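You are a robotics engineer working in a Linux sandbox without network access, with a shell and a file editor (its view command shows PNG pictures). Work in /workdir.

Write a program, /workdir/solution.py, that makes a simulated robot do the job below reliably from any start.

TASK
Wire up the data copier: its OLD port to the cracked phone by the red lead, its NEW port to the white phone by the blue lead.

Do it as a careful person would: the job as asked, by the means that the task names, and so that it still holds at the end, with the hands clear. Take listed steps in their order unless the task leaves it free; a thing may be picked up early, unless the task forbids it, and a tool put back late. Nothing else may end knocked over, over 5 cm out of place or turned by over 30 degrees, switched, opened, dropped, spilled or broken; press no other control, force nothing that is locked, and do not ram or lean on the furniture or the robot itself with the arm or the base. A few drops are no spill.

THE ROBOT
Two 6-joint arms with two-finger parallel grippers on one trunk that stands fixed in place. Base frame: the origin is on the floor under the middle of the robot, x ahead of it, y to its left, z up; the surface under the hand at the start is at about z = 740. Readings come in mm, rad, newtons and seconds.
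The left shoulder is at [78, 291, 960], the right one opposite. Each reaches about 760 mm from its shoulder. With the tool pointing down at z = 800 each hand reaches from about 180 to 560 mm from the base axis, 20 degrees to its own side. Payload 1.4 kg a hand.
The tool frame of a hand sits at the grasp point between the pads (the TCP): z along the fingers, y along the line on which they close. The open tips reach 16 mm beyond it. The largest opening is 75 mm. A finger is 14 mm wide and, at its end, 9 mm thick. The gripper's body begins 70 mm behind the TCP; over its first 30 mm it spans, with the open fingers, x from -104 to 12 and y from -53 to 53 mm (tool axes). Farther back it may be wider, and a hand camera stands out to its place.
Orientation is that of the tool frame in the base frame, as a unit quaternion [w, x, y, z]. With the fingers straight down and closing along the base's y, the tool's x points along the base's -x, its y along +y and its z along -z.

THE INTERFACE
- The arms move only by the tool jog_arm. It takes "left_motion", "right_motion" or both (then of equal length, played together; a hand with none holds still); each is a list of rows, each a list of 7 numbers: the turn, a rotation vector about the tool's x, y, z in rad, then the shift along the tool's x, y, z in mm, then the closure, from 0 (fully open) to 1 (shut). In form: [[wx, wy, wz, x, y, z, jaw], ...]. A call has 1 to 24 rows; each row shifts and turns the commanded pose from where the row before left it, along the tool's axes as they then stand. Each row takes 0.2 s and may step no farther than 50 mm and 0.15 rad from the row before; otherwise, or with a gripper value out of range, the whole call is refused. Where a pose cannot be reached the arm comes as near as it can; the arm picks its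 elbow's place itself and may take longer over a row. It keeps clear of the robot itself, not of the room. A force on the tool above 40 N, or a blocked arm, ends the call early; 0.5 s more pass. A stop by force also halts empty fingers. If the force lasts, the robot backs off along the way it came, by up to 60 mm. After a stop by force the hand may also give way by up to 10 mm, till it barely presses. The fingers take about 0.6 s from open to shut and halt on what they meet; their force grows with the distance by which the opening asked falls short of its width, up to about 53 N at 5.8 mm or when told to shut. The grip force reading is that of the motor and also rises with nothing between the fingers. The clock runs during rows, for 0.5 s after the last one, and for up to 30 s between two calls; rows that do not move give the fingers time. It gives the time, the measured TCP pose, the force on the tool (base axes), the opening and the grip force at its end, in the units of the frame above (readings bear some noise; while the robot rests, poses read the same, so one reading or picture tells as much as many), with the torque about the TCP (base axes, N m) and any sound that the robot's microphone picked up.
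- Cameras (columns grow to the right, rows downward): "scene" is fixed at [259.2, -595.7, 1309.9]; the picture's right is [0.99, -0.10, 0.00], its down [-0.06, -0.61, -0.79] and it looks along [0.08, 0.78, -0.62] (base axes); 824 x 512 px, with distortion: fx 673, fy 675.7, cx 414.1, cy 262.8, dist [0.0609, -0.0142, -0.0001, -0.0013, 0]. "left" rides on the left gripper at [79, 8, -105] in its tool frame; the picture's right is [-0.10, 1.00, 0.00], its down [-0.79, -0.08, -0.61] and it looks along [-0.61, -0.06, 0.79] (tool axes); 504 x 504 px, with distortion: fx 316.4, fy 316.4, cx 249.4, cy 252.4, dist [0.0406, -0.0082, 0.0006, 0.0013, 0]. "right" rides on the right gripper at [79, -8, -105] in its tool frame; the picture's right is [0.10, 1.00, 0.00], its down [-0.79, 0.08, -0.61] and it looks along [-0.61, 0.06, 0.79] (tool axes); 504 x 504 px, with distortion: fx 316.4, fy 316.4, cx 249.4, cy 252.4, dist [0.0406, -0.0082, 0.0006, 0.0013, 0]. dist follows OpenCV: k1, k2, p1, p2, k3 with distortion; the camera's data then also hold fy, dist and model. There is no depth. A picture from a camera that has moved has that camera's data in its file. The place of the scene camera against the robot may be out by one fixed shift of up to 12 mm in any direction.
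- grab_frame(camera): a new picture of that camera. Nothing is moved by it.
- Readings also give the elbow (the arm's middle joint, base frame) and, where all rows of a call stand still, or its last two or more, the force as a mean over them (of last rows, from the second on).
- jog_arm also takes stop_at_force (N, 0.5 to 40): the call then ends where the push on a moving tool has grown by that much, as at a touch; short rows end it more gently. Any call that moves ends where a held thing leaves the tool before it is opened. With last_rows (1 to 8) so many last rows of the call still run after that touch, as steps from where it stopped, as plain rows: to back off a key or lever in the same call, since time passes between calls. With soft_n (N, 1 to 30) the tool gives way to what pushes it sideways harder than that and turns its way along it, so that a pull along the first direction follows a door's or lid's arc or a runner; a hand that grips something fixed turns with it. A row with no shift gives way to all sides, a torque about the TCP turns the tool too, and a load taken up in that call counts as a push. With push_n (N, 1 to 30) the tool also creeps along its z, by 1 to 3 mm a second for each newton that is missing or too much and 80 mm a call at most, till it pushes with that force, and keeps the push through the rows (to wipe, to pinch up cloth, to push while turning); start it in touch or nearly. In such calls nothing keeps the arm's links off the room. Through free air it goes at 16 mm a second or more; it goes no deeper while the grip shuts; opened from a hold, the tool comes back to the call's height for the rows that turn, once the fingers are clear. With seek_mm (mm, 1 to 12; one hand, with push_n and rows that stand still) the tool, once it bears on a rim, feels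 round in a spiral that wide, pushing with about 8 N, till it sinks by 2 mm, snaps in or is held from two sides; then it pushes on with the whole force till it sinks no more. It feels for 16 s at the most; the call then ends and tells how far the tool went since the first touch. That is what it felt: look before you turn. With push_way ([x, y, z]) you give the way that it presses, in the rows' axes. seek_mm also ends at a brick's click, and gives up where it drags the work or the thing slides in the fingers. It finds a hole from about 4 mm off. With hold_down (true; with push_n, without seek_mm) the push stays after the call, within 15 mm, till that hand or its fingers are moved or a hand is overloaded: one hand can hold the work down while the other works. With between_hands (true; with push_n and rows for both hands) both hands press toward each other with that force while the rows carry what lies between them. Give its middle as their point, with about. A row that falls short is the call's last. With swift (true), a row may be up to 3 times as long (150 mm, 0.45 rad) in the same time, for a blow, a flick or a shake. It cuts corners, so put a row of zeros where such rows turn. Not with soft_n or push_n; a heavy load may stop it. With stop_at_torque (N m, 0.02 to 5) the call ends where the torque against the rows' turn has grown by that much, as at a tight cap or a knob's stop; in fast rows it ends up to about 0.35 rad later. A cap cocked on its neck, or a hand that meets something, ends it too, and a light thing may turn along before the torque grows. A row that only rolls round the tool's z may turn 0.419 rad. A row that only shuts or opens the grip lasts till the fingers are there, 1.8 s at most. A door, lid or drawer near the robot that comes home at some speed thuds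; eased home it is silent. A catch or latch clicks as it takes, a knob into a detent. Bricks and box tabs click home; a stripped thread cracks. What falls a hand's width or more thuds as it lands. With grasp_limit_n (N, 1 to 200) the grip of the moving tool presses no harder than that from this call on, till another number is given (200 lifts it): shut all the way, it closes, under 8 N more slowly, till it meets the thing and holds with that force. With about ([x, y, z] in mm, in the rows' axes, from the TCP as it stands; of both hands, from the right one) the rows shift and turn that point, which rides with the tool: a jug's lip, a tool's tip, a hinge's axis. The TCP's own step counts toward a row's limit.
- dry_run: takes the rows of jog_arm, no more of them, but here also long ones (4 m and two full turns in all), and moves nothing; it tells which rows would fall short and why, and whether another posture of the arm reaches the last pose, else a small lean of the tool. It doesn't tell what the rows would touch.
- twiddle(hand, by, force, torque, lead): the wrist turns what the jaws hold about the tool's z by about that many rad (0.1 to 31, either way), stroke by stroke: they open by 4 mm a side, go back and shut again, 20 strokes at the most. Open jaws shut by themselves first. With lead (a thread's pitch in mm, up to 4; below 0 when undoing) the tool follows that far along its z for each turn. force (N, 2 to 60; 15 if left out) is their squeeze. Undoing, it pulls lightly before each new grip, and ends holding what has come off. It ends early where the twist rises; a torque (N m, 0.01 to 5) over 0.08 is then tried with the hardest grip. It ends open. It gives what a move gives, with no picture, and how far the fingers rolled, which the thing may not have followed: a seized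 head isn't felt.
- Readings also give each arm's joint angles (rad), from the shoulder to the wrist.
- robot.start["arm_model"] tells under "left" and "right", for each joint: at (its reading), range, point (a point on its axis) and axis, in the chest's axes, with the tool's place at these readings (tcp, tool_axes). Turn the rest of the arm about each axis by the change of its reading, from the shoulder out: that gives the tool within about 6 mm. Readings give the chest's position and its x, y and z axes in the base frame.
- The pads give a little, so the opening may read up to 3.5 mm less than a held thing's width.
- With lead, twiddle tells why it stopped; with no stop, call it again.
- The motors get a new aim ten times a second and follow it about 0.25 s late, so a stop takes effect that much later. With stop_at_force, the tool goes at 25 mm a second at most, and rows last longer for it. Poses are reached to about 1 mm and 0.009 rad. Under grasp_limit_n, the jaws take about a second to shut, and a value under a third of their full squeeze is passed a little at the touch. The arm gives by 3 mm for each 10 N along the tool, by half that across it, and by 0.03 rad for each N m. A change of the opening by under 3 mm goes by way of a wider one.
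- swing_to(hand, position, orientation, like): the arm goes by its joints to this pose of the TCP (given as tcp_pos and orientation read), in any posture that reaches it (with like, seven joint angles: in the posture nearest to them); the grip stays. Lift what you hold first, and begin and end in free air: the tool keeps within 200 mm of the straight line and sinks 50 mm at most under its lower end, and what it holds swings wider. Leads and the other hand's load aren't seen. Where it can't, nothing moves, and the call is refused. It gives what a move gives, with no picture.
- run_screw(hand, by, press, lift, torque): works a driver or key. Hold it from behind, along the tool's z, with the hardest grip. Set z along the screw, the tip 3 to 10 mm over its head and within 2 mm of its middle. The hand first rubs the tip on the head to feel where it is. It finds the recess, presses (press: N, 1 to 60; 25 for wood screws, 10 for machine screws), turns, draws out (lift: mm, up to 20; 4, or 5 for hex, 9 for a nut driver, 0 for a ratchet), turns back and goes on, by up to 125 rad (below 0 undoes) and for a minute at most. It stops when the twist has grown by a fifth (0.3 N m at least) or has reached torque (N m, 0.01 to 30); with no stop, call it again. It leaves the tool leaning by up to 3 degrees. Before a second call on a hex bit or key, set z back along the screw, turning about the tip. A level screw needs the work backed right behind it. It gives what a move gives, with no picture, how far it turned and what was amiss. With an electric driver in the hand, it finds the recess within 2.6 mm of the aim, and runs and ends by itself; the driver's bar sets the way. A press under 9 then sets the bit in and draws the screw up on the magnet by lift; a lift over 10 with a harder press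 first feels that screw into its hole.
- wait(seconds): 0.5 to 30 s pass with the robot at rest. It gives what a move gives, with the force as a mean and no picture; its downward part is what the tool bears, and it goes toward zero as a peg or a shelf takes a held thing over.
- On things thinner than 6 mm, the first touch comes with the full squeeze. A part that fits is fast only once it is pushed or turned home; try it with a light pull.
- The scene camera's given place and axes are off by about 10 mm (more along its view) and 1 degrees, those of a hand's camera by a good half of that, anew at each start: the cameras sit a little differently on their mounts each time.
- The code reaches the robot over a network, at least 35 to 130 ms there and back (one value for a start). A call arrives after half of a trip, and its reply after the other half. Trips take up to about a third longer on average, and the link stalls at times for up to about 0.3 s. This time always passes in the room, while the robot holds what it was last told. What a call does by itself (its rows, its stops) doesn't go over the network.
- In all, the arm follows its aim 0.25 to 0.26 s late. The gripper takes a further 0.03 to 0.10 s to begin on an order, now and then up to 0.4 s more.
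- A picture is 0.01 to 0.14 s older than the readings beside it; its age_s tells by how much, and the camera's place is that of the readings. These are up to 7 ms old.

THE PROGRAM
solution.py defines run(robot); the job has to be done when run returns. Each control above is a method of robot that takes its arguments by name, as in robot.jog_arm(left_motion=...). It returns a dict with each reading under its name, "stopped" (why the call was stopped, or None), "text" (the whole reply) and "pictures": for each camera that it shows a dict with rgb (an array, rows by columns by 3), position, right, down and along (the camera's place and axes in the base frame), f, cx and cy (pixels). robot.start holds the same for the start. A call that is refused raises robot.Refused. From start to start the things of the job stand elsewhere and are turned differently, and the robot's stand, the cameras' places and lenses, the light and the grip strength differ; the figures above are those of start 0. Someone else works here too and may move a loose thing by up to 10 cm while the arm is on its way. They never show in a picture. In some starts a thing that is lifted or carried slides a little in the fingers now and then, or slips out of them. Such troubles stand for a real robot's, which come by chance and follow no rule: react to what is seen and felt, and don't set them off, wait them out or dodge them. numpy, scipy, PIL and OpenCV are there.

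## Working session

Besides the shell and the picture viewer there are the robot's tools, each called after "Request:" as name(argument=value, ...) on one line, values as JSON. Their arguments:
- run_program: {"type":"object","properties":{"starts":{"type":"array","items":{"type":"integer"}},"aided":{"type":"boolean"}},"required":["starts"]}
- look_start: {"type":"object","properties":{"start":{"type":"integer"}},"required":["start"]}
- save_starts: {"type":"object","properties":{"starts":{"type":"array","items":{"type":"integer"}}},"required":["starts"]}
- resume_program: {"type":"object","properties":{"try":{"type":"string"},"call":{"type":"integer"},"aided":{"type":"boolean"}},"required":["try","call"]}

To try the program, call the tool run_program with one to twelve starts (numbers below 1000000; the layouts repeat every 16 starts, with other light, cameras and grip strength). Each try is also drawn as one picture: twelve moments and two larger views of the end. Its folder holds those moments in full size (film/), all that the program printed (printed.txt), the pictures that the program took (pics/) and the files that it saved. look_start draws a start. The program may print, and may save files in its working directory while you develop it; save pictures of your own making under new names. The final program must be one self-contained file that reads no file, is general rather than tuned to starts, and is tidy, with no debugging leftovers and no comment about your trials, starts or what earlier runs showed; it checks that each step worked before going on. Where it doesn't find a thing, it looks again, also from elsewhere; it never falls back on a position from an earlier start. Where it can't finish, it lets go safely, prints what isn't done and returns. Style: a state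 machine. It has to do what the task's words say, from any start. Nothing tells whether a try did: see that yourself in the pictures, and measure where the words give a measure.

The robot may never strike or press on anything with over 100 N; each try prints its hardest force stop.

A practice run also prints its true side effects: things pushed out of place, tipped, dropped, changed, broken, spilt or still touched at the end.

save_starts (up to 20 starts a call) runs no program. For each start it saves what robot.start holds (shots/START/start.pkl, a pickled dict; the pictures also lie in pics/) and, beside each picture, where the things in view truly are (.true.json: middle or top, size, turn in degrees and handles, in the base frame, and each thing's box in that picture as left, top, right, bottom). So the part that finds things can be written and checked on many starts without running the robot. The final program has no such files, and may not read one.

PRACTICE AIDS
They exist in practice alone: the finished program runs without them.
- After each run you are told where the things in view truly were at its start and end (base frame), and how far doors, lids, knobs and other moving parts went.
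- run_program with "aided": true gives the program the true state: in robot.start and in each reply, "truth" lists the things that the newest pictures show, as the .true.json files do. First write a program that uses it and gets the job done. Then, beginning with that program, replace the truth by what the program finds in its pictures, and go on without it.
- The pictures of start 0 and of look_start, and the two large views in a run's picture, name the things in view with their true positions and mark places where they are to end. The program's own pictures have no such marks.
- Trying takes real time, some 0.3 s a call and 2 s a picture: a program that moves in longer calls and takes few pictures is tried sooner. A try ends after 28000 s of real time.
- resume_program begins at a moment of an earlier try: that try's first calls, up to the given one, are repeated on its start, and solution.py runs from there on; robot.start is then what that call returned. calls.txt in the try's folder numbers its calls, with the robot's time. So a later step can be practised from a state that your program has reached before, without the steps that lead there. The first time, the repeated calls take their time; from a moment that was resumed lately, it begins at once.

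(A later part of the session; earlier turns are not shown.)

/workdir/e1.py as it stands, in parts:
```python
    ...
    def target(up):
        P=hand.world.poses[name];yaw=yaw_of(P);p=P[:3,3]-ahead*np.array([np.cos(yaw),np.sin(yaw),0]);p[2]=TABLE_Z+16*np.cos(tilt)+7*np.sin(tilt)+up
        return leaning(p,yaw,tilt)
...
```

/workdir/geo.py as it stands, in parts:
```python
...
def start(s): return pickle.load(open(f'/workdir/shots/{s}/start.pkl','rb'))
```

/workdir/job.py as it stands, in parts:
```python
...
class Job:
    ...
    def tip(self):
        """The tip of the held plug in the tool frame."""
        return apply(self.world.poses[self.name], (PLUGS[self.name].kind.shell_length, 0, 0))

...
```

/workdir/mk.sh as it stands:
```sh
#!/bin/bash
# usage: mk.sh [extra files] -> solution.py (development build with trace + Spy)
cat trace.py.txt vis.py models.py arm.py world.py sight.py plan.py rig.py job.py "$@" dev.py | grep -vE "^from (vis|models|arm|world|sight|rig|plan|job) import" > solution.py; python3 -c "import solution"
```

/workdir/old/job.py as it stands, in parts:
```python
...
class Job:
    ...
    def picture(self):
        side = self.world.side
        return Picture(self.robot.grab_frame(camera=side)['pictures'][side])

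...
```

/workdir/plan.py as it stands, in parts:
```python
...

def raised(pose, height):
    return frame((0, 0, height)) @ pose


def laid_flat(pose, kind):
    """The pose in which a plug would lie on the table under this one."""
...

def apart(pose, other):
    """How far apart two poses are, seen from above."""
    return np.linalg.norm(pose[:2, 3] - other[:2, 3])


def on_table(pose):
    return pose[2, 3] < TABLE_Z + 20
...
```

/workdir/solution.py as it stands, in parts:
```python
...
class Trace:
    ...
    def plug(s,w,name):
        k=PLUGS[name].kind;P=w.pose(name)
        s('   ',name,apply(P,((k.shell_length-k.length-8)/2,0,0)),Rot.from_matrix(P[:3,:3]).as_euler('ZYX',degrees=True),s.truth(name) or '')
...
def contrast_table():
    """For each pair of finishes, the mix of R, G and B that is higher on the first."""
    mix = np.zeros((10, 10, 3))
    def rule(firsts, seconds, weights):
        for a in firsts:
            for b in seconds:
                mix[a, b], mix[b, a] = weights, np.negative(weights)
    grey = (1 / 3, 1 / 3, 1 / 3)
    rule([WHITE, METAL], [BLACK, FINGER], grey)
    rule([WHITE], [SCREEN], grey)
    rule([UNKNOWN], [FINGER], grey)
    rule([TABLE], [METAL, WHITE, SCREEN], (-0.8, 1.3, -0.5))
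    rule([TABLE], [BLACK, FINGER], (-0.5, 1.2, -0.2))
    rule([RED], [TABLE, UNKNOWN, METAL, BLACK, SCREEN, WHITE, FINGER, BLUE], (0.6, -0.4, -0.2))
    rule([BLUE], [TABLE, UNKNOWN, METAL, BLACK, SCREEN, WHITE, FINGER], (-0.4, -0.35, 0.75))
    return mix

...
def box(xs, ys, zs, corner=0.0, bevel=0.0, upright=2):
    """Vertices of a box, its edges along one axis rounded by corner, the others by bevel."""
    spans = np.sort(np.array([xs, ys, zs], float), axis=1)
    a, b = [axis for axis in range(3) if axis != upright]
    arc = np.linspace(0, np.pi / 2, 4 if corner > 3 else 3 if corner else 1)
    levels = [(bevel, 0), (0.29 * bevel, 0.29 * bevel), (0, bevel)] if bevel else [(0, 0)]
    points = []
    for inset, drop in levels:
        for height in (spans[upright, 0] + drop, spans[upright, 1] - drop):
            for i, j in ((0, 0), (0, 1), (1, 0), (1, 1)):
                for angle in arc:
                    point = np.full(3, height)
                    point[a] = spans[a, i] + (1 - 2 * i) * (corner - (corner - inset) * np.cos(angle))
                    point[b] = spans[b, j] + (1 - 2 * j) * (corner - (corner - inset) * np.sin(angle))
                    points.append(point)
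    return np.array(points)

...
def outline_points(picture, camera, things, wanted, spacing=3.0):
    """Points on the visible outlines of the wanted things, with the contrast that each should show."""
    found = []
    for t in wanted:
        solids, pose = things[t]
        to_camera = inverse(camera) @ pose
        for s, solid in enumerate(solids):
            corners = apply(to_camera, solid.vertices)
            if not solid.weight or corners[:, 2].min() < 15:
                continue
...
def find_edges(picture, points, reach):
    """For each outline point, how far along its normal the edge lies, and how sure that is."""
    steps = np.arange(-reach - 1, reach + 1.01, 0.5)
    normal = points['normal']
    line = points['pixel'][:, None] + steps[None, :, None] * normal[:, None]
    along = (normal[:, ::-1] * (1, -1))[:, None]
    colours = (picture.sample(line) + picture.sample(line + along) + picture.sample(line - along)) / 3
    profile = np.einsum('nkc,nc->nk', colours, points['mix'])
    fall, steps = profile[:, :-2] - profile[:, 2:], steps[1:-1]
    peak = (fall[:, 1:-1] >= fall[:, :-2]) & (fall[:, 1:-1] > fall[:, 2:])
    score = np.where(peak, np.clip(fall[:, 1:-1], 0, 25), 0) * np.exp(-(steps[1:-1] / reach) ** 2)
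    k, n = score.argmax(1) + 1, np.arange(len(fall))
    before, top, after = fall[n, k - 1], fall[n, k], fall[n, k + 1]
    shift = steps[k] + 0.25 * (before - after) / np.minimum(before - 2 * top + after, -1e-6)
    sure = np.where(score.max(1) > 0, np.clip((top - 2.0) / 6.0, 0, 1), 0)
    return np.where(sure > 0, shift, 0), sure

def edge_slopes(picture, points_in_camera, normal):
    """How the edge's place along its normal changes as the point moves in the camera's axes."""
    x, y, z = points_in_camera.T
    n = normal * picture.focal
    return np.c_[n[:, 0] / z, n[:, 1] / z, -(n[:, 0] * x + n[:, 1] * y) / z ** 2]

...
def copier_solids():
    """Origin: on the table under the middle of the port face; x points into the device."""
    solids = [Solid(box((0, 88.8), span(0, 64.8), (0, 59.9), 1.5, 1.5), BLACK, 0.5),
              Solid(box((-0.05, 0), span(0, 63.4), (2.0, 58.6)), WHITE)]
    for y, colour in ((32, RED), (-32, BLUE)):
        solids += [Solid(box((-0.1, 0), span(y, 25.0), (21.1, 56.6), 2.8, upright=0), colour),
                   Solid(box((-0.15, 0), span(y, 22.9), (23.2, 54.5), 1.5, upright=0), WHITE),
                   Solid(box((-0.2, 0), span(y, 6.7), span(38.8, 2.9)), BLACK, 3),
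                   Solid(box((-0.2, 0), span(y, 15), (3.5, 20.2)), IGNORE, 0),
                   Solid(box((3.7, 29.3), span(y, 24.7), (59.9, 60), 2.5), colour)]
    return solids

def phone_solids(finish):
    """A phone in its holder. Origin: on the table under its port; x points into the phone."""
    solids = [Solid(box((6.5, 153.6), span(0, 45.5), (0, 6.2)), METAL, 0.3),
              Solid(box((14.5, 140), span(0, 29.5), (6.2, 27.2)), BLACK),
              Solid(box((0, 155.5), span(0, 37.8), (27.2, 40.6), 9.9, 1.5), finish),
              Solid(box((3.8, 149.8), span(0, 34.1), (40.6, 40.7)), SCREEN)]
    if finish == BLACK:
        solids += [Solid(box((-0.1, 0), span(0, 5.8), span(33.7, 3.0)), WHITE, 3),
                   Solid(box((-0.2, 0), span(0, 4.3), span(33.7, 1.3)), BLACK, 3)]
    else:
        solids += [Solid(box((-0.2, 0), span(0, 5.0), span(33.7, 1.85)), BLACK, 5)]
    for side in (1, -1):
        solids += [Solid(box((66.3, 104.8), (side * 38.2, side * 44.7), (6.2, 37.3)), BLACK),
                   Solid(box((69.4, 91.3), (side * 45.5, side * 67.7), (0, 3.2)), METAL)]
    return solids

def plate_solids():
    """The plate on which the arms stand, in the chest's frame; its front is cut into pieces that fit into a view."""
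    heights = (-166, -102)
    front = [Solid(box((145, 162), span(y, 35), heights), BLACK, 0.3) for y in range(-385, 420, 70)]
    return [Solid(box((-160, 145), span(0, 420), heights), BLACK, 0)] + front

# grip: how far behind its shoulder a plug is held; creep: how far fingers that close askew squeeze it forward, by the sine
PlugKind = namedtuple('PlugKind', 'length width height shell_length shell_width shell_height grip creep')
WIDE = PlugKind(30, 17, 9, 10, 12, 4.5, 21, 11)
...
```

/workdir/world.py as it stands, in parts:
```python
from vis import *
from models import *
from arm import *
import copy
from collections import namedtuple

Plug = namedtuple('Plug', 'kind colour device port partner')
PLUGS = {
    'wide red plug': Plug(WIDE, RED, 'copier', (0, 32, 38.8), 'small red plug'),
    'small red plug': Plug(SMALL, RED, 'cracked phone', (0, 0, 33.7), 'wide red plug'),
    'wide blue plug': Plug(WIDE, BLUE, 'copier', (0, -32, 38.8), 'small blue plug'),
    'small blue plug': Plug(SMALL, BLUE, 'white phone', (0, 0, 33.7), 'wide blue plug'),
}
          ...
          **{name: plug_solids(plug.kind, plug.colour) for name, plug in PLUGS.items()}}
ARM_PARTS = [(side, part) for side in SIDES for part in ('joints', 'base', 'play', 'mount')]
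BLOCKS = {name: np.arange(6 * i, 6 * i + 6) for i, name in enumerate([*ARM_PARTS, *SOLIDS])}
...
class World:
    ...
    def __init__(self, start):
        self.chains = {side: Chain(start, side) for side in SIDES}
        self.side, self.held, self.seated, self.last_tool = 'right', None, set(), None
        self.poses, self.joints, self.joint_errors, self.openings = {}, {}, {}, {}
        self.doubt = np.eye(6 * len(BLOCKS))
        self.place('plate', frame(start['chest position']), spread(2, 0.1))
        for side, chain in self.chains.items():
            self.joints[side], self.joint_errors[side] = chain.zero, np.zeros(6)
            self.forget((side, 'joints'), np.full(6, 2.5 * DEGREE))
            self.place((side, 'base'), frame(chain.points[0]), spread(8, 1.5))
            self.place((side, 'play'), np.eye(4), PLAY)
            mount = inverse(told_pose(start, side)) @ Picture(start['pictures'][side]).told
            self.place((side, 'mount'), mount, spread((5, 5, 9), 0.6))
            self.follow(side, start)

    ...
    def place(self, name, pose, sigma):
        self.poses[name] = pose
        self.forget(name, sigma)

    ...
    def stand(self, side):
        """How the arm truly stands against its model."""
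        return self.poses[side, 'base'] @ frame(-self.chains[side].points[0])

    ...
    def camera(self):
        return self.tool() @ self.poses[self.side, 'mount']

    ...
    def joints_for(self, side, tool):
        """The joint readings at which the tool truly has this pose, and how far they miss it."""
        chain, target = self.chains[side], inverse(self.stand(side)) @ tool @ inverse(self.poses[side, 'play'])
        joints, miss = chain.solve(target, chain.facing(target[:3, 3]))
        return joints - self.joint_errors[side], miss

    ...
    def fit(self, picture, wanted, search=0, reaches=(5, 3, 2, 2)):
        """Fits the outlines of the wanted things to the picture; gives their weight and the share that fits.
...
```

```bash
cd /workdir && mkdir -p old/v7 && cp vis.py models.py arm.py world.py sight.py plan.py rig.py job.py old/v7/ && cat > geom.py <<'EOF'
import cv2
import numpy as np
from scipy.spatial.transform import Rotation as Rot

TABLE_Z = 740.0
DEGREE = np.pi / 180


def rotation(vector):
    return cv2.Rodrigues(np.asarray(vector, float))[0]


def frame(position=(0, 0, 0), axes=np.eye(3)):
    pose = np.eye(4)
    pose[:3, :3], pose[:3, 3] = axes, position
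    return pose


def axes_from(rows):
    """The rotation whose x, y and z axes are nearest to these three vectors."""
    return Rot.from_matrix(np.array(rows, float).T).as_matrix()


def inverse(pose):
    return frame(-pose[:3, :3].T @ pose[:3, 3], pose[:3, :3].T)


def apply(pose, points):
    return np.asarray(points, float) @ pose[:3, :3].T + pose[:3, 3]


def nudge(pose, step):
    """The pose shifted by step[:3] and turned by step[3:], both in its own axes."""
    return pose @ frame(step[:3], rotation(step[3:]))


def offset(pose, other):
    """The step that nudges pose into other."""
    between = inverse(pose) @ other
    return np.r_[between[:3, 3], Rot.from_matrix(between[:3, :3]).as_rotvec()]


def level(x, y, z, yaw):
    return frame((x, y, z), rotation((0, 0, yaw)))


def yaw_of(pose):
    return float(np.arctan2(pose[1, 0], pose[0, 0]))


def raised(pose, height):
    return frame((0, 0, height)) @ pose


def apart(pose, other):
    """How far apart two poses are, seen from above."""
    return np.linalg.norm(pose[:2, 3] - other[:2, 3])
EOF
cat > arm.py <<'EOF'
from geom import *


class Chain:
    """Forward and inverse kinematics of one arm."""

    def __init__(self, start, side):
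        model = start['arm_model'][side]
        chest = frame(start['chest position'], axes_from(start['chest axes']))
        self.live = [i for i, (low, high) in enumerate(model['range']) if high > low]
        self.points = apply(chest, np.array(model['point'])[self.live])
        self.axes = np.array(model['axis'])[self.live] @ chest[:3, :3].T
        self.axes /= np.linalg.norm(self.axes, axis=1)[:, None]
        self.zero = np.array(model['at'])[self.live]
        self.limits = np.array(model['range'])[self.live]
        self.tool = chest @ frame(model['tcp'], axes_from(model['tool_axes']))

    def walk(self, joints):
        """The tool's pose, and a point and the direction of each joint's axis."""
        moved, points, axes = np.eye(4), [], []
        for point, axis, angle in zip(self.points, self.axes, joints - self.zero):
            points.append(apply(moved, point))
            axes.append(moved[:3, :3] @ axis)
            turn = rotation(axis * angle)
            moved = moved @ frame(point - turn @ point, turn)
        return moved @ self.tool, np.array(points), np.array(axes)

    def pose(self, joints):
        return self.walk(joints)[0]

    def jacobian(self, joints):
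        """The tool's pose and its motion, in its own axes, for each joint's turn."""
        tool, points, axes = self.walk(joints)
        return tool, np.hstack([np.cross(axes, tool[:3, 3] - points) @ tool[:3, :3], axes @ tool[:3, :3]]).T

    def facing(self, point):
        """A middling posture whose arm points toward this place."""
        now, wanted = self.tool[:2, 3] - self.points[0, :2], point[:2] - self.points[0, :2]
        turn = np.arctan2(now[0] * wanted[1] - now[1] * wanted[0], now @ wanted)
        return np.array([self.zero[0] + turn * self.axes[0, 2], 0.6, 1.6, 0.5, 1.57, 0.0])

    def solve(self, target):
        """The joints that bring the tool to this pose, and how far they miss it."""
        joints, scale = self.facing(target[:3, 3]), np.array([1, 1, 1, 200, 200, 200])
        for _ in range(30):
            tool, slopes = self.jacobian(joints)
            error, slopes = offset(tool, target) * scale, slopes * scale[:, None]
            if np.abs(error).max() < 0.01:
                break
            step = np.linalg.solve(slopes.T @ slopes + 25 * np.eye(6), slopes.T @ error)
            joints += step * min(1, 0.3 / np.abs(step).max())
        return joints, float(np.abs(error).max())
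EOF
cat > models.py <<'EOF'
from geom import *
from collections import namedtuple
from itertools import product
from scipy.spatial import ConvexHull

TABLE, UNKNOWN, METAL, BLACK, SCREEN, WHITE, RED, BLUE, FINGER, IGNORE = range(10)  # the finishes of surfaces

# A plug is held `grip` behind its shoulder. Fingers that close askew squeeze it forward by `creep` times the sine.
PlugKind = namedtuple('PlugKind', 'length width height shell_length shell_width shell_height grip creep')
WIDE = PlugKind(30, 17, 9, 10, 12, 4.5, 21, 11)
SMALL = PlugKind(26, 13, 8, 8, 8.3, 2.6, 11, 0)

Plug = namedtuple('Plug', 'kind colour device port partner')
PLUGS = {
    'wide red plug': Plug(WIDE, RED, 'copier', (0, 32, 38.8), 'small red plug'),  # the OLD port
    'small red plug': Plug(SMALL, RED, 'cracked phone', (0, 0, 33.7), 'wide red plug'),
    'wide blue plug': Plug(WIDE, BLUE, 'copier', (0, -32, 38.8), 'small blue plug'),  # the NEW port
    'small blue plug': Plug(SMALL, BLUE, 'white phone', (0, 0, 33.7), 'wide blue plug'),
}
DEVICES = ('copier', 'cracked phone', 'white phone')
SIDES = ('left', 'right')


class Solid:
    """A convex part of a thing; weight tells how much its outline counts in a fit."""

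    def __init__(self, vertices, finish, weight=1.0):
        self.vertices, self.finish, self.weight = np.asarray(vertices, float), finish, weight
        self.planes = np.unique(ConvexHull(self.vertices).equations.round(5), axis=0)


def span(middle, half):
    return middle - half, middle + half


def box(xs, ys, zs, corner=0.0, bevel=0.0, upright=2):
    """Vertices of a box, its edges along one axis rounded by corner, the others by bevel."""
    spans = np.sort(np.array([xs, ys, zs], float), axis=1)
    a, b = [axis for axis in range(3) if axis != upright]
    arc = np.linspace(0, np.pi / 2, 4 if corner > 3 else 3 if corner else 1)
    rings = [(bevel, 0), (0.29 * bevel, 0.29 * bevel), (0, bevel)] if bevel else [(0, 0)]
    points = []
    for (inset, drop), k, i, j, angle in product(rings, (0, 1), (0, 1), (0, 1), arc):
        point = np.full(3, spans[upright, k] + (1 - 2 * k) * drop)
        point[a] = spans[a, i] + (1 - 2 * i) * (corner - (corner - inset) * np.cos(angle))
        point[b] = spans[b, j] + (1 - 2 * j) * (corner - (corner - inset) * np.sin(angle))
        points.append(point)
    return np.array(points)


def rod(first_x, first_radius, last_x, last_radius):
    """Vertices of a cone's stump along x."""
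    return [(x, radius * np.cos(turn), radius * np.sin(turn))
            for x, radius in ((first_x, first_radius), (last_x, last_radius)) for turn in np.arange(10) * np.pi / 5]


def copier_solids():
    """Origin: on the table under the middle of the port face; x points into the device."""
    solids = [Solid(box((0, 88.8), span(0, 64.8), (0, 59.9), 1.5, 1.5), BLACK, 0.5),
              Solid(box((-0.05, 0), span(0, 63.4), (2.0, 58.6)), WHITE)]
    for y, colour in ((32, RED), (-32, BLUE)):
        solids += [Solid(box((-0.1, 0), span(y, 25.0), (21.1, 56.6), 2.8, upright=0), colour),
                   Solid(box((-0.15, 0), span(y, 22.9), (23.2, 54.5), 1.5, upright=0), WHITE),
                   Solid(box((-0.2, 0), span(y, 6.7), span(38.8, 2.9)), BLACK, 3),
                   Solid(box((-0.2, 0), span(y, 15), (3.5, 20.2)), IGNORE, 0),
                   Solid(box((3.7, 29.3), span(y, 24.7), (59.9, 60), 2.5), colour)]
    return solids


def phone_solids(finish):
    """A phone in its holder. Origin: on the table under its port; x points into the phone."""
    solids = [Solid(box((6.5, 153.6), span(0, 45.5), (0, 6.2)), METAL, 0.3),
              Solid(box((14.5, 140), span(0, 29.5), (6.2, 27.2)), BLACK),
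              Solid(box((0, 155.5), span(0, 37.8), (27.2, 40.6), 9.9, 1.5), finish),
              Solid(box((3.8, 149.8), span(0, 34.1), (40.6, 40.7)), SCREEN)]
    if finish == BLACK:
        solids += [Solid(box((-0.1, 0), span(0, 5.8), span(33.7, 3.0)), WHITE, 3),
                   Solid(box((-0.2, 0), span(0, 4.3), span(33.7, 1.3)), BLACK, 3)]
    else:
        solids += [Solid(box((-0.2, 0), span(0, 5.0), span(33.7, 1.85)), BLACK, 5)]
    for side in (1, -1):
        solids += [Solid(box((66.3, 104.8), (side * 38.2, side * 44.7), (6.2, 37.3)), BLACK),
                   Solid(box((69.4, 91.3), (side * 45.5, side * 67.7), (0, 3.2)), METAL)]
    return solids


def plate_solids():
    """The plate on which the arms stand, in the chest's frame; its front is cut into pieces that fit into a view."""
    heights = (-166, -102)
    front = [Solid(box((145, 162), span(y, 35), heights), BLACK, 0.3) for y in range(-385, 420, 70)]
    return [Solid(box((-160, 145), span(0, 420), heights), BLACK, 0)] + front


def plug_solids(kind, colour):
    """Body, metal shell, sleeve and cord. Origin: the middle of the shoulder; x points to the tip."""
    body = box((-kind.length, 0), span(0, kind.width / 2), span(0, kind.height / 2), 2.4, 2.4, upright=0)
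    shell = box((0, kind.shell_length), span(0, kind.shell_width / 2), span(0, kind.shell_height / 2))
    return [Solid(body, colour), Solid(shell, METAL, 0.3),
            Solid(rod(-kind.length, 3.3, -kind.length - 8, 2.5), colour, 0.5),
            Solid(rod(-kind.length - 8, 2.6, -kind.length - 14, 3.0), colour, 0)]


def hand_solids(opening):
    """The gripper's body and the fingers, from sections (z, rear x, front x, thickness), in the tool frame."""
    sections = [(16, 7, -5.3, 2.7), (-11, 7, -26, 7.4), (-55, 7, -57, 25.2), (-58, 7, -104, 25)]
    solids = [Solid(box((-104, 12), (-65, 65), (-110, -55)), IGNORE, 0)]
    for side, (i, weight) in product((1, -1), enumerate((1, 0.3, 0))):
        corners = [(x, side * (opening / 2 + y), z) for z, rear, front, thickness in sections[i:i + 2]
                   for x in (rear, front) for y in (0, thickness)]
        solids.append(Solid(corners, FINGER, weight))
    return solids


SOLIDS = {'plate': plate_solids(), 'copier': copier_solids(),
          'cracked phone': phone_solids(BLACK), 'white phone': phone_solids(WHITE),
          **{name: plug_solids(plug.kind, plug.colour) for name, plug in PLUGS.items()}}
EOF
cat > vis.py <<'EOF'
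from models import *

TABLE_COLOUR = np.array([99, 131, 106], np.float32)  # pictures are balanced so that the green table looks like this


def contrast_table():
    """For each pair of finishes, the mix of R, G and B that is higher on the first."""
    grey, mix = (1 / 3, 1 / 3, 1 / 3), np.zeros((10, 10, 3))
    rules = [([WHITE, METAL], [BLACK, FINGER], grey),
             ([WHITE], [SCREEN], grey),
             ([UNKNOWN], [FINGER], grey),
             ([TABLE], [METAL, WHITE, SCREEN], (-0.8, 1.3, -0.5)),
             ([TABLE], [BLACK, FINGER], (-0.5, 1.2, -0.2)),
             ([RED], [TABLE, UNKNOWN, METAL, BLACK, SCREEN, WHITE, FINGER, BLUE], (0.6, -0.4, -0.2)),
             ([BLUE], [TABLE, UNKNOWN, METAL, BLACK, SCREEN, WHITE, FINGER], (-0.4, -0.35, 0.75))]
    for firsts, seconds, weights in rules:
        for first, second in product(firsts, seconds):
            mix[first, second], mix[second, first] = weights, np.negative(weights)
    return mix


CONTRAST = contrast_table()


class Picture:
    """A camera's picture, freed of distortion and colour cast, with masks of what is red and what is blue."""

    def __init__(self, shot):
        lens = np.array([[shot['f'], 0, shot['cx']], [0, shot.get('fy', shot['f']), shot['cy']], [0, 0, 1.0]])
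        self.focal, self.centre = lens[[0, 1], [0, 1]], lens[:2, 2]
        self.size = np.array(shot['rgb'].shape[1::-1])
        self.told = frame(shot['position'], axes_from([shot['right'], shot['down'], shot['along']]))
        distortion = np.asarray(shot.get('dist', [0] * 5), float)
        maps = cv2.initUndistortRectifyMap(lens, distortion, None, lens, tuple(self.size), cv2.CV_32FC1)
        rgb = cv2.remap(np.asarray(shot['rgb'], np.float32), *maps, cv2.INTER_CUBIC, borderMode=cv2.BORDER_REPLICATE)
        self.rgb = cv2.GaussianBlur(rgb, (0, 0), 0.6)
        red, green, blue = cv2.split(self.rgb)
        table = (green > 1.12 * red) & (green > 1.05 * blue) & (green > 25)
        if table.mean() > 0.03:
            self.rgb *= TABLE_COLOUR / np.median(self.rgb[table], axis=0)
        red, green, blue = cv2.split(self.rgb)
        self.masks = {RED: (red > 1.65 * green + 8) & (red > 1.65 * blue + 8),
                      BLUE: (blue > 1.5 * red + 8) & (blue > 1.22 * green + 6)}

    def project(self, points):
        return points[:, :2] / points[:, 2:] * self.focal + self.centre

    def rays(self, pixels):
        pixels = np.asarray(pixels, float).reshape(-1, 2)
        return np.c_[(pixels - self.centre) / self.focal, np.ones(len(pixels))]

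    def sample(self, pixels):
        pixels = pixels.astype(np.float32)
        return cv2.remap(self.rgb, pixels[..., 0], pixels[..., 1], cv2.INTER_LINEAR, borderMode=cv2.BORDER_REPLICATE)


def cast(picture, camera, things, pixels):
    """What each pixel should show: the index of the thing and of its solid, its finish and its depth."""
    rays = picture.rays(pixels)
    sink = -(rays @ camera[2, :3])
    depth = np.where(sink > 0.02, (camera[2, 3] - TABLE_Z + 0.3) / np.maximum(sink, 0.02), 1e5)
    finish = np.where(depth < 1e5, TABLE, UNKNOWN)
    owner = np.full((len(rays), 2), -1)
    for t, (solids, pose) in enumerate(things):
        to_thing = inverse(pose) @ camera
        to_camera, ways = inverse(to_thing), rays @ to_thing[:3, :3].T
        for s, solid in enumerate(solids):
            corners, near = apply(to_camera, solid.vertices), np.arange(len(rays))
            if corners[:, 2].max() < 1:
                continue
            if corners[:, 2].min() > 1:
                outline = picture.project(corners)
                near = np.flatnonzero(((pixels >= outline.min(0)) & (pixels <= outline.max(0))).all(1))
            slope = ways[near] @ solid.planes[:, :3].T
            reach = -(solid.planes @ to_thing[:, 3]) / np.where(slope == 0, 1e-9, slope)
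            enter, leave = np.where(slope < 0, reach, 0).max(1), np.where(slope >= 0, reach, 1e6).min(1)
            hit = (enter <= leave) & (enter < depth[near])
            depth[near[hit]], finish[near[hit]], owner[near[hit]] = enter[hit], solid.finish, (t, s)
    return owner, finish, depth


def rim(picture, to_camera, solid, spacing):
    """Points along a solid's outline, a row for each: its place on the solid, its pixel and its normal."""
    corners = apply(to_camera, solid.vertices)
    if not solid.weight or corners[:, 2].min() < 15:
        return np.zeros((0, 7))
    flat = picture.project(corners)
    ring = cv2.convexHull(flat.astype(np.float32), returnPoints=False).ravel()
    after = np.roll(ring, -1)
    sides = flat[after] - flat[ring]
    lengths = np.maximum(np.linalg.norm(sides, axis=1), 1e-6)
    ends = np.cumsum(lengths)
    marks = np.arange(spacing / 2, min(ends[-1], 4000), spacing)
    k = np.searchsorted(ends, marks)
    share = 1 - (ends[k] - marks) / lengths[k]
    first, last = share * corners[ring[k], 2], (1 - share) * corners[after[k], 2]
    share = (first / (first + last))[:, None]
    local = solid.vertices[ring[k]] * (1 - share) + solid.vertices[after[k]] * share
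    return np.c_[local, picture.project(apply(to_camera, local)), sides[k, ::-1] * (1, -1) / lengths[k, None]]


def outline_points(picture, camera, things, wanted, spacing):
    """Points on the visible outlines of the wanted things, with the contrast that each should show."""
    found = [np.zeros((0, 10))]
    for t in wanted:
        solids, pose = things[t]
        for s, solid in enumerate(solids):
            rows = rim(picture, inverse(camera) @ pose, solid, spacing)
            found.append(np.c_[rows, np.tile([t, s, solid.weight], (len(rows), 1))])
    found = np.vstack(found)
    found = found[((found[:, 3:5] > 4) & (found[:, 3:5] < picture.size - 5)).all(1)]
    local, pixel, normal, source, weight = np.split(found, [3, 5, 7, 9], axis=1)
    along, count = normal[:, ::-1] * (1, -1), len(found)
    probes = [(-0.3, 0), (0.3, 0), (0.3, 1.5), (0.3, -1.5), (3, 0), (-3, 0)]  # pixels outward and sideways
    owner, finish, depth = cast(picture, camera, things, np.vstack([pixel + a * normal + b * along for a, b in probes]))
    owner, finish, depth = owner.reshape(6, count, 2), finish.reshape(6, count), depth.reshape(6, count)
    finish[(finish == TABLE) & (depth > depth[0] + 260)] = UNKNOWN
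    mix, thing = CONTRAST[finish[0], finish[1]], owner[:, :, 0]
    keep = (owner[0] == source).all(1) & mix.any(1) & (finish[2] == finish[1]) & (finish[3] == finish[1])
    keep &= ~((thing != thing[0]) & (thing >= 0) & (depth < depth[0] - 3)).any(0)
    columns, rows = pixel.round().astype(int).T
    for colour, mask in picture.masks.items():
        cord_nearby = cv2.dilate(mask.astype(np.uint8), np.ones((5, 5), np.uint8))[rows, columns] > 0
        keep &= ~cord_nearby | (finish == colour).any(0)
    weight = weight[:, 0] * np.where((finish[4] != finish[1]) | (finish[5] != finish[0]), 0.4, 1)
    points = dict(local=local, pixel=pixel, normal=normal, thing=thing[0], weight=weight, mix=mix)
    return {key: values[keep] for key, values in points.items()}


def find_edges(picture, points, reach):
    """For each outline point, how far along its normal the edge lies, and how sure that is."""
    steps, normal = np.arange(-reach - 1, reach + 1.01, 0.5), points['normal']
    line = points['pixel'][:, None] + steps[None, :, None] * normal[:, None]
    along = (normal[:, ::-1] * (1, -1))[:, None]
    colours = (picture.sample(line) + picture.sample(line + along) + picture.sample(line - along)) / 3
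    profile = np.einsum('nkc,nc->nk', colours, points['mix'])
    fall, steps = profile[:, :-2] - profile[:, 2:], steps[1:-1]
    peak = (fall[:, 1:-1] >= fall[:, :-2]) & (fall[:, 1:-1] > fall[:, 2:])
    score = np.where(peak, np.clip(fall[:, 1:-1], 0, 25), 0) * np.exp(-(steps[1:-1] / reach) ** 2)
    k, n = score.argmax(1) + 1, np.arange(len(fall))
    before, top, after = fall[n, k - 1], fall[n, k], fall[n, k + 1]
    shift = steps[k] + 0.25 * (before - after) / np.minimum(before - 2 * top + after, -1e-6)
    sure = np.where(score.max(1) > 0, np.clip((top - 2.0) / 6.0, 0, 1), 0)
    return np.where(sure > 0, shift, 0), sure


def edge_slopes(picture, points_in_camera, normal):
    """How the edge's place along its normal changes as the point moves in the camera's axes."""
    (x, y, z), (u, v) = points_in_camera.T, (normal * picture.focal).T
    return np.c_[u / z, v / z, -(u * x + v * y) / z ** 2]


def best_shift(picture, points, reach):
    """The shift in the picture, by up to reach pixels, at which the outline fits best."""
    smooth, pad = cv2.GaussianBlur(picture.rgb, (0, 0), 1.2), int(reach)
    across, down = (np.pad(cv2.Sobel(smooth, -1, *order, scale=0.125), ((pad, pad), (pad, pad), (0, 0)))
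                    for order in ((1, 0), (0, 1)))
    normals, mixes = points['normal'].astype(np.float32), points['mix'].astype(np.float32)
    total = np.zeros((2 * pad + 1, 2 * pad + 1), np.float32)
    for (u, v), (nx, ny), mix in zip(points['pixel'].round().astype(int), normals, mixes):
        window = np.s_[v:v + 2 * pad + 1, u:u + 2 * pad + 1]
        dx, dy = across[window] @ mix, down[window] @ mix
        total += np.clip(-(dx * nx + dy * ny) - np.abs(dx * ny - dy * nx), 0, 5)
    v, u = np.unravel_index(total.argmax(), total.shape)
    return np.array([u - pad, v - pad])
EOF
python3 - <<'EOF'
w=open('world.py').read()
a=w.index('from vis import');b=w.index('ARM_PARTS')
w='from vis import *\nfrom arm import *\nimport copy\n\n'+w[b:]
w=w.replace("""        chain, target = self.chains[side], inverse(self.stand(side)) @ tool @ inverse(self.poses[side, 'play'])
        joints, miss = chain.solve(target, chain.facing(target[:3, 3]))
""","""        joints, miss = self.chains[side].solve(inverse(self.stand(side)) @ tool @ inverse(self.poses[side, 'play']))
""")
w=w.replace("""        for side, chain in self.chains.items():
            self.joints[side], self.joint_errors[side] = chain.zero, np.zeros(6)""","""        for side, arm in self.chains.items():
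            self.joints[side], self.joint_errors[side] = arm.zero, np.zeros(6)""").replace("frame(chain.points[0])","frame(arm.points[0])")
open('world.py','w').write(w)
p=open('plan.py').read()
p=p.replace('''def raised(pose, height):
    return frame((0, 0, height)) @ pose


''','').replace('''def apart(pose, other):
    """How far apart two poses are, seen from above."""
    return np.linalg.norm(pose[:2, 3] - other[:2, 3])


''','')
open('plan.py','w').write(p)
EOF
sed -i 's/cat trace.py.txt vis.py models.py arm.py/cat trace.py.txt geom.py arm.py models.py vis.py/; s/(vis|models|/(geom|vis|models|/' mk.sh; cp solution.py tmp/sol_before.py; ./mk.sh; awk 'length>120 && !/trace/ {print FILENAME":"FNR": "$0}' geom.py vis.py models.py arm.py world.py sight.py plan.py rig.py job.py
```

```text
sight.py:21:             cv2.fillConvexPoly(mask, cv2.convexHull((picture.project(corners) * 8).round().astype(np.int32)), 1, shift=3)
sight.py:33:         red, blue = (cv2.blur(cv2.remap(picture.masks[colour].astype(np.float32), pixels, None, cv2.INTER_LINEAR), (13, 7))
sight.py:74:         score, twin = best_guess(world, picture, 'copier', guesses, spread((30, 30, 0.01), (0.01, 0.01, 6)), 10, (8, 6, 4, 3, 2, 2))
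sight.py:158:         body, shell, tail = (silhouette(picture, inverse(camera) @ pose, part) for part in (solids[:1], solids[1:2], solids[2:]))
sight.py:159:         cover = [np.count_nonzero(mask & part) / (np.count_nonzero(part) + 3) for part in (body, tail & ~body, shell & ~body)]
sight.py:166:     corners = apply(inverse(world.camera()) @ world.pose(name), np.vstack([solid.vertices for solid in SOLIDS[name][:3]]))
sight.py:180:         tried = [(*best_guess(bare, picture, name, lying_guesses(bare, picture, name, mask, pixel), LYING), name) for name in loose]
plan.py:8: FINGER_STEPS = [(7, -58, 25), (7, -12.5, 10), (7, 17, 9), (-7, 17, 9), (-7, 5.3, 10), (-31.3, 5.3, 10), (-31.3, -12.5, 16),
plan.py:17: Grip = namedtuple('Grip', 'side tool opening')  # the arm, the tool's pose in the plug's frame, the fingers' gap beforehand
plan.py:26: OVERVIEW = leaning((310, -190, 960), -72 * DEGREE, -6 * DEGREE)  # from here the right camera sees the plate's edge and the table
plan.py:49:     swings = [level(kind.creep * abs(np.sin(turn)) - kind.grip, 0, 0, turn) @ frame((kind.grip, 0, 0)) for turn in turns]
plan.py:76:     boxes = [(world.poses['plate'], (-170, -430, -900), (163, 425, -101)), (world.poses['plate'], (-60, -360, -101), (115, 360, 60)),
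plan.py:82:             boxes += [(world.poses[name], (0, -38, 0), (156, 38, 40.7)), (world.poses[name], (66, -46, 0), (105, 46, 38))]
plan.py:87:             boxes += [(world.poses[name] @ level(-66, half, 0, yaw), (0, -22, -40), (abs(half) + 6, 22, 12 * np.cos(yaw)))
plan.py:177:     others = {other: apply(world.poses[other], (-15, 0, 0)) for other in PLUGS if other != name and other in world.poses}
plan.py:224:     return sorted(ways, key=lambda grip: sum(grip.side == fault.side and np.allclose(grip.tool, fault.tool) for fault in faults))
plan.py:241:             places = list(islice(handy_places(world, name, table_places(world, name)), 16)) if places is None else places
plan.py:274:     places = [laid_flat(copier @ frame((x, y, 0)), kind) for x, y in product(range(-170, -20, 20), range(-240, 260, 20))]
plan.py:275:     handy = [np.linalg.norm(place[:3, 3] - lies) < 280 and any(can_grasp(world, stranded, place, grip) for grip in direct) for place in places]
plan.py:276:     sureness = cv2.blur(np.reshape(handy, (8, -1)).astype(float), (3, 3), borderType=cv2.BORDER_CONSTANT).ravel() * handy
plan.py:282:             if np.ptp(x) < 0.8 * np.ptp(y) and x[-1] > -200 and abs(y[-1]) < 350 and not ((x > -12) & (np.abs(y) < 80)).any():
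plan.py:311:         if partner in unseen or not any(chain(useful_grips(world, partner, faults), brushing_grips(world, partner, faults))):
plan.py:366:     for height, out in sorted(product((62, 90, 130, 180, 240), (0, 35, 80)), key=lambda detour: detour[0] + 2 * detour[1]):
rig.py:32:             rows = 8 * max(np.linalg.norm(steps[:, :3], axis=1).max() / pace, np.linalg.norm(steps[:, 3:], axis=1).max() / 0.13)
job.py:117:         share = (np.clip(place[0], 0.7, deepest) - place[0]) / (world.port(self.name)[:3, 0] @ world.tool()[:3, :3] @ sight)
job.py:169:         return partner not in self.world.seated and self.rank(partner) < self.rank(self.name) and self.rounds[partner] < ROUNDS
job.py:226:         unseen = [end for end in (PLUGS[self.name].partner, self.name) if end not in world.seated and not self.find(end)]
job.py:340:         if self.seen_home(self.look(), self.name) or any(self.seen_home(picture, self.name) for picture in self.views([world.port(self.name)[:3, 3]], 200, 2)):
job.py:356:         """Lays the plug where a better grip can be taken, or where it waits for the lead's other end; else where it lay."""
```

```bash
cd /workdir && ls && cat mk.sh && wc -l geom.py arm.py models.py vis.py world.py sight.py plan.py rig.py job.py dev.py trace.py.txt
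```

```text
arm.py
ba.py
ba2.py
cal0.py
calls.py
crops.py
dev.py
e1.py
e1r.py
e2r.py
e3r.py
ev.sh
exp.sh
explib.py
fault.py
geo.py
geom.py
job.py
mk.sh
models.py
mont.py
off.py
old
pic.py
pics
plan.py
plot.py
rig.py
runs
seg.sh
shapes.py
shots
show.py
sight.py
solution.py
st1.py
st2.py
st3.py
st4.py
st5.py
st6.py
start0
t1.py
t10.py
t11.py
t12.py
t13.py
t14.py
t15.py
t16.py
t17.py
t18.py
t19.py
t2.py
t20.py
t21.py
t22.py
t23.py
t24.py
t25.py
t26.py
t27.py
t28.py
t29.py
t3.py
t30.py
t31.py
t32.py
t33.py
t34.py
t35.py
t36.py
t37.py
t38.py
t39.py
t4.py
t40.py
t41.py
t42.py
t43.py
t44.py
t5.py
t6.py
t7.py
t8.py
t9.py
tmp
torq.py
tr.py
trace.py.txt
vis.py
world.py
x1.py
x2.py
#!/bin/bash
# usage: mk.sh [extra files] -> solution.py (development build with trace + Spy)
cat trace.py.txt geom.py arm.py models.py vis.py world.py sight.py plan.py rig.py job.py "$@" dev.py | grep -vE "^from (geom|vis|models|arm|world|sight|rig|plan|job) import" > solution.py; python3 -c "import solution"
   57 geom.py
   52 arm.py
  116 models.py
  165 vis.py
  181 world.py
  210 sight.py
  375 plan.py
   80 rig.py
  423 job.py
   30 dev.py
   26 trace.py.txt
 1715 total
```

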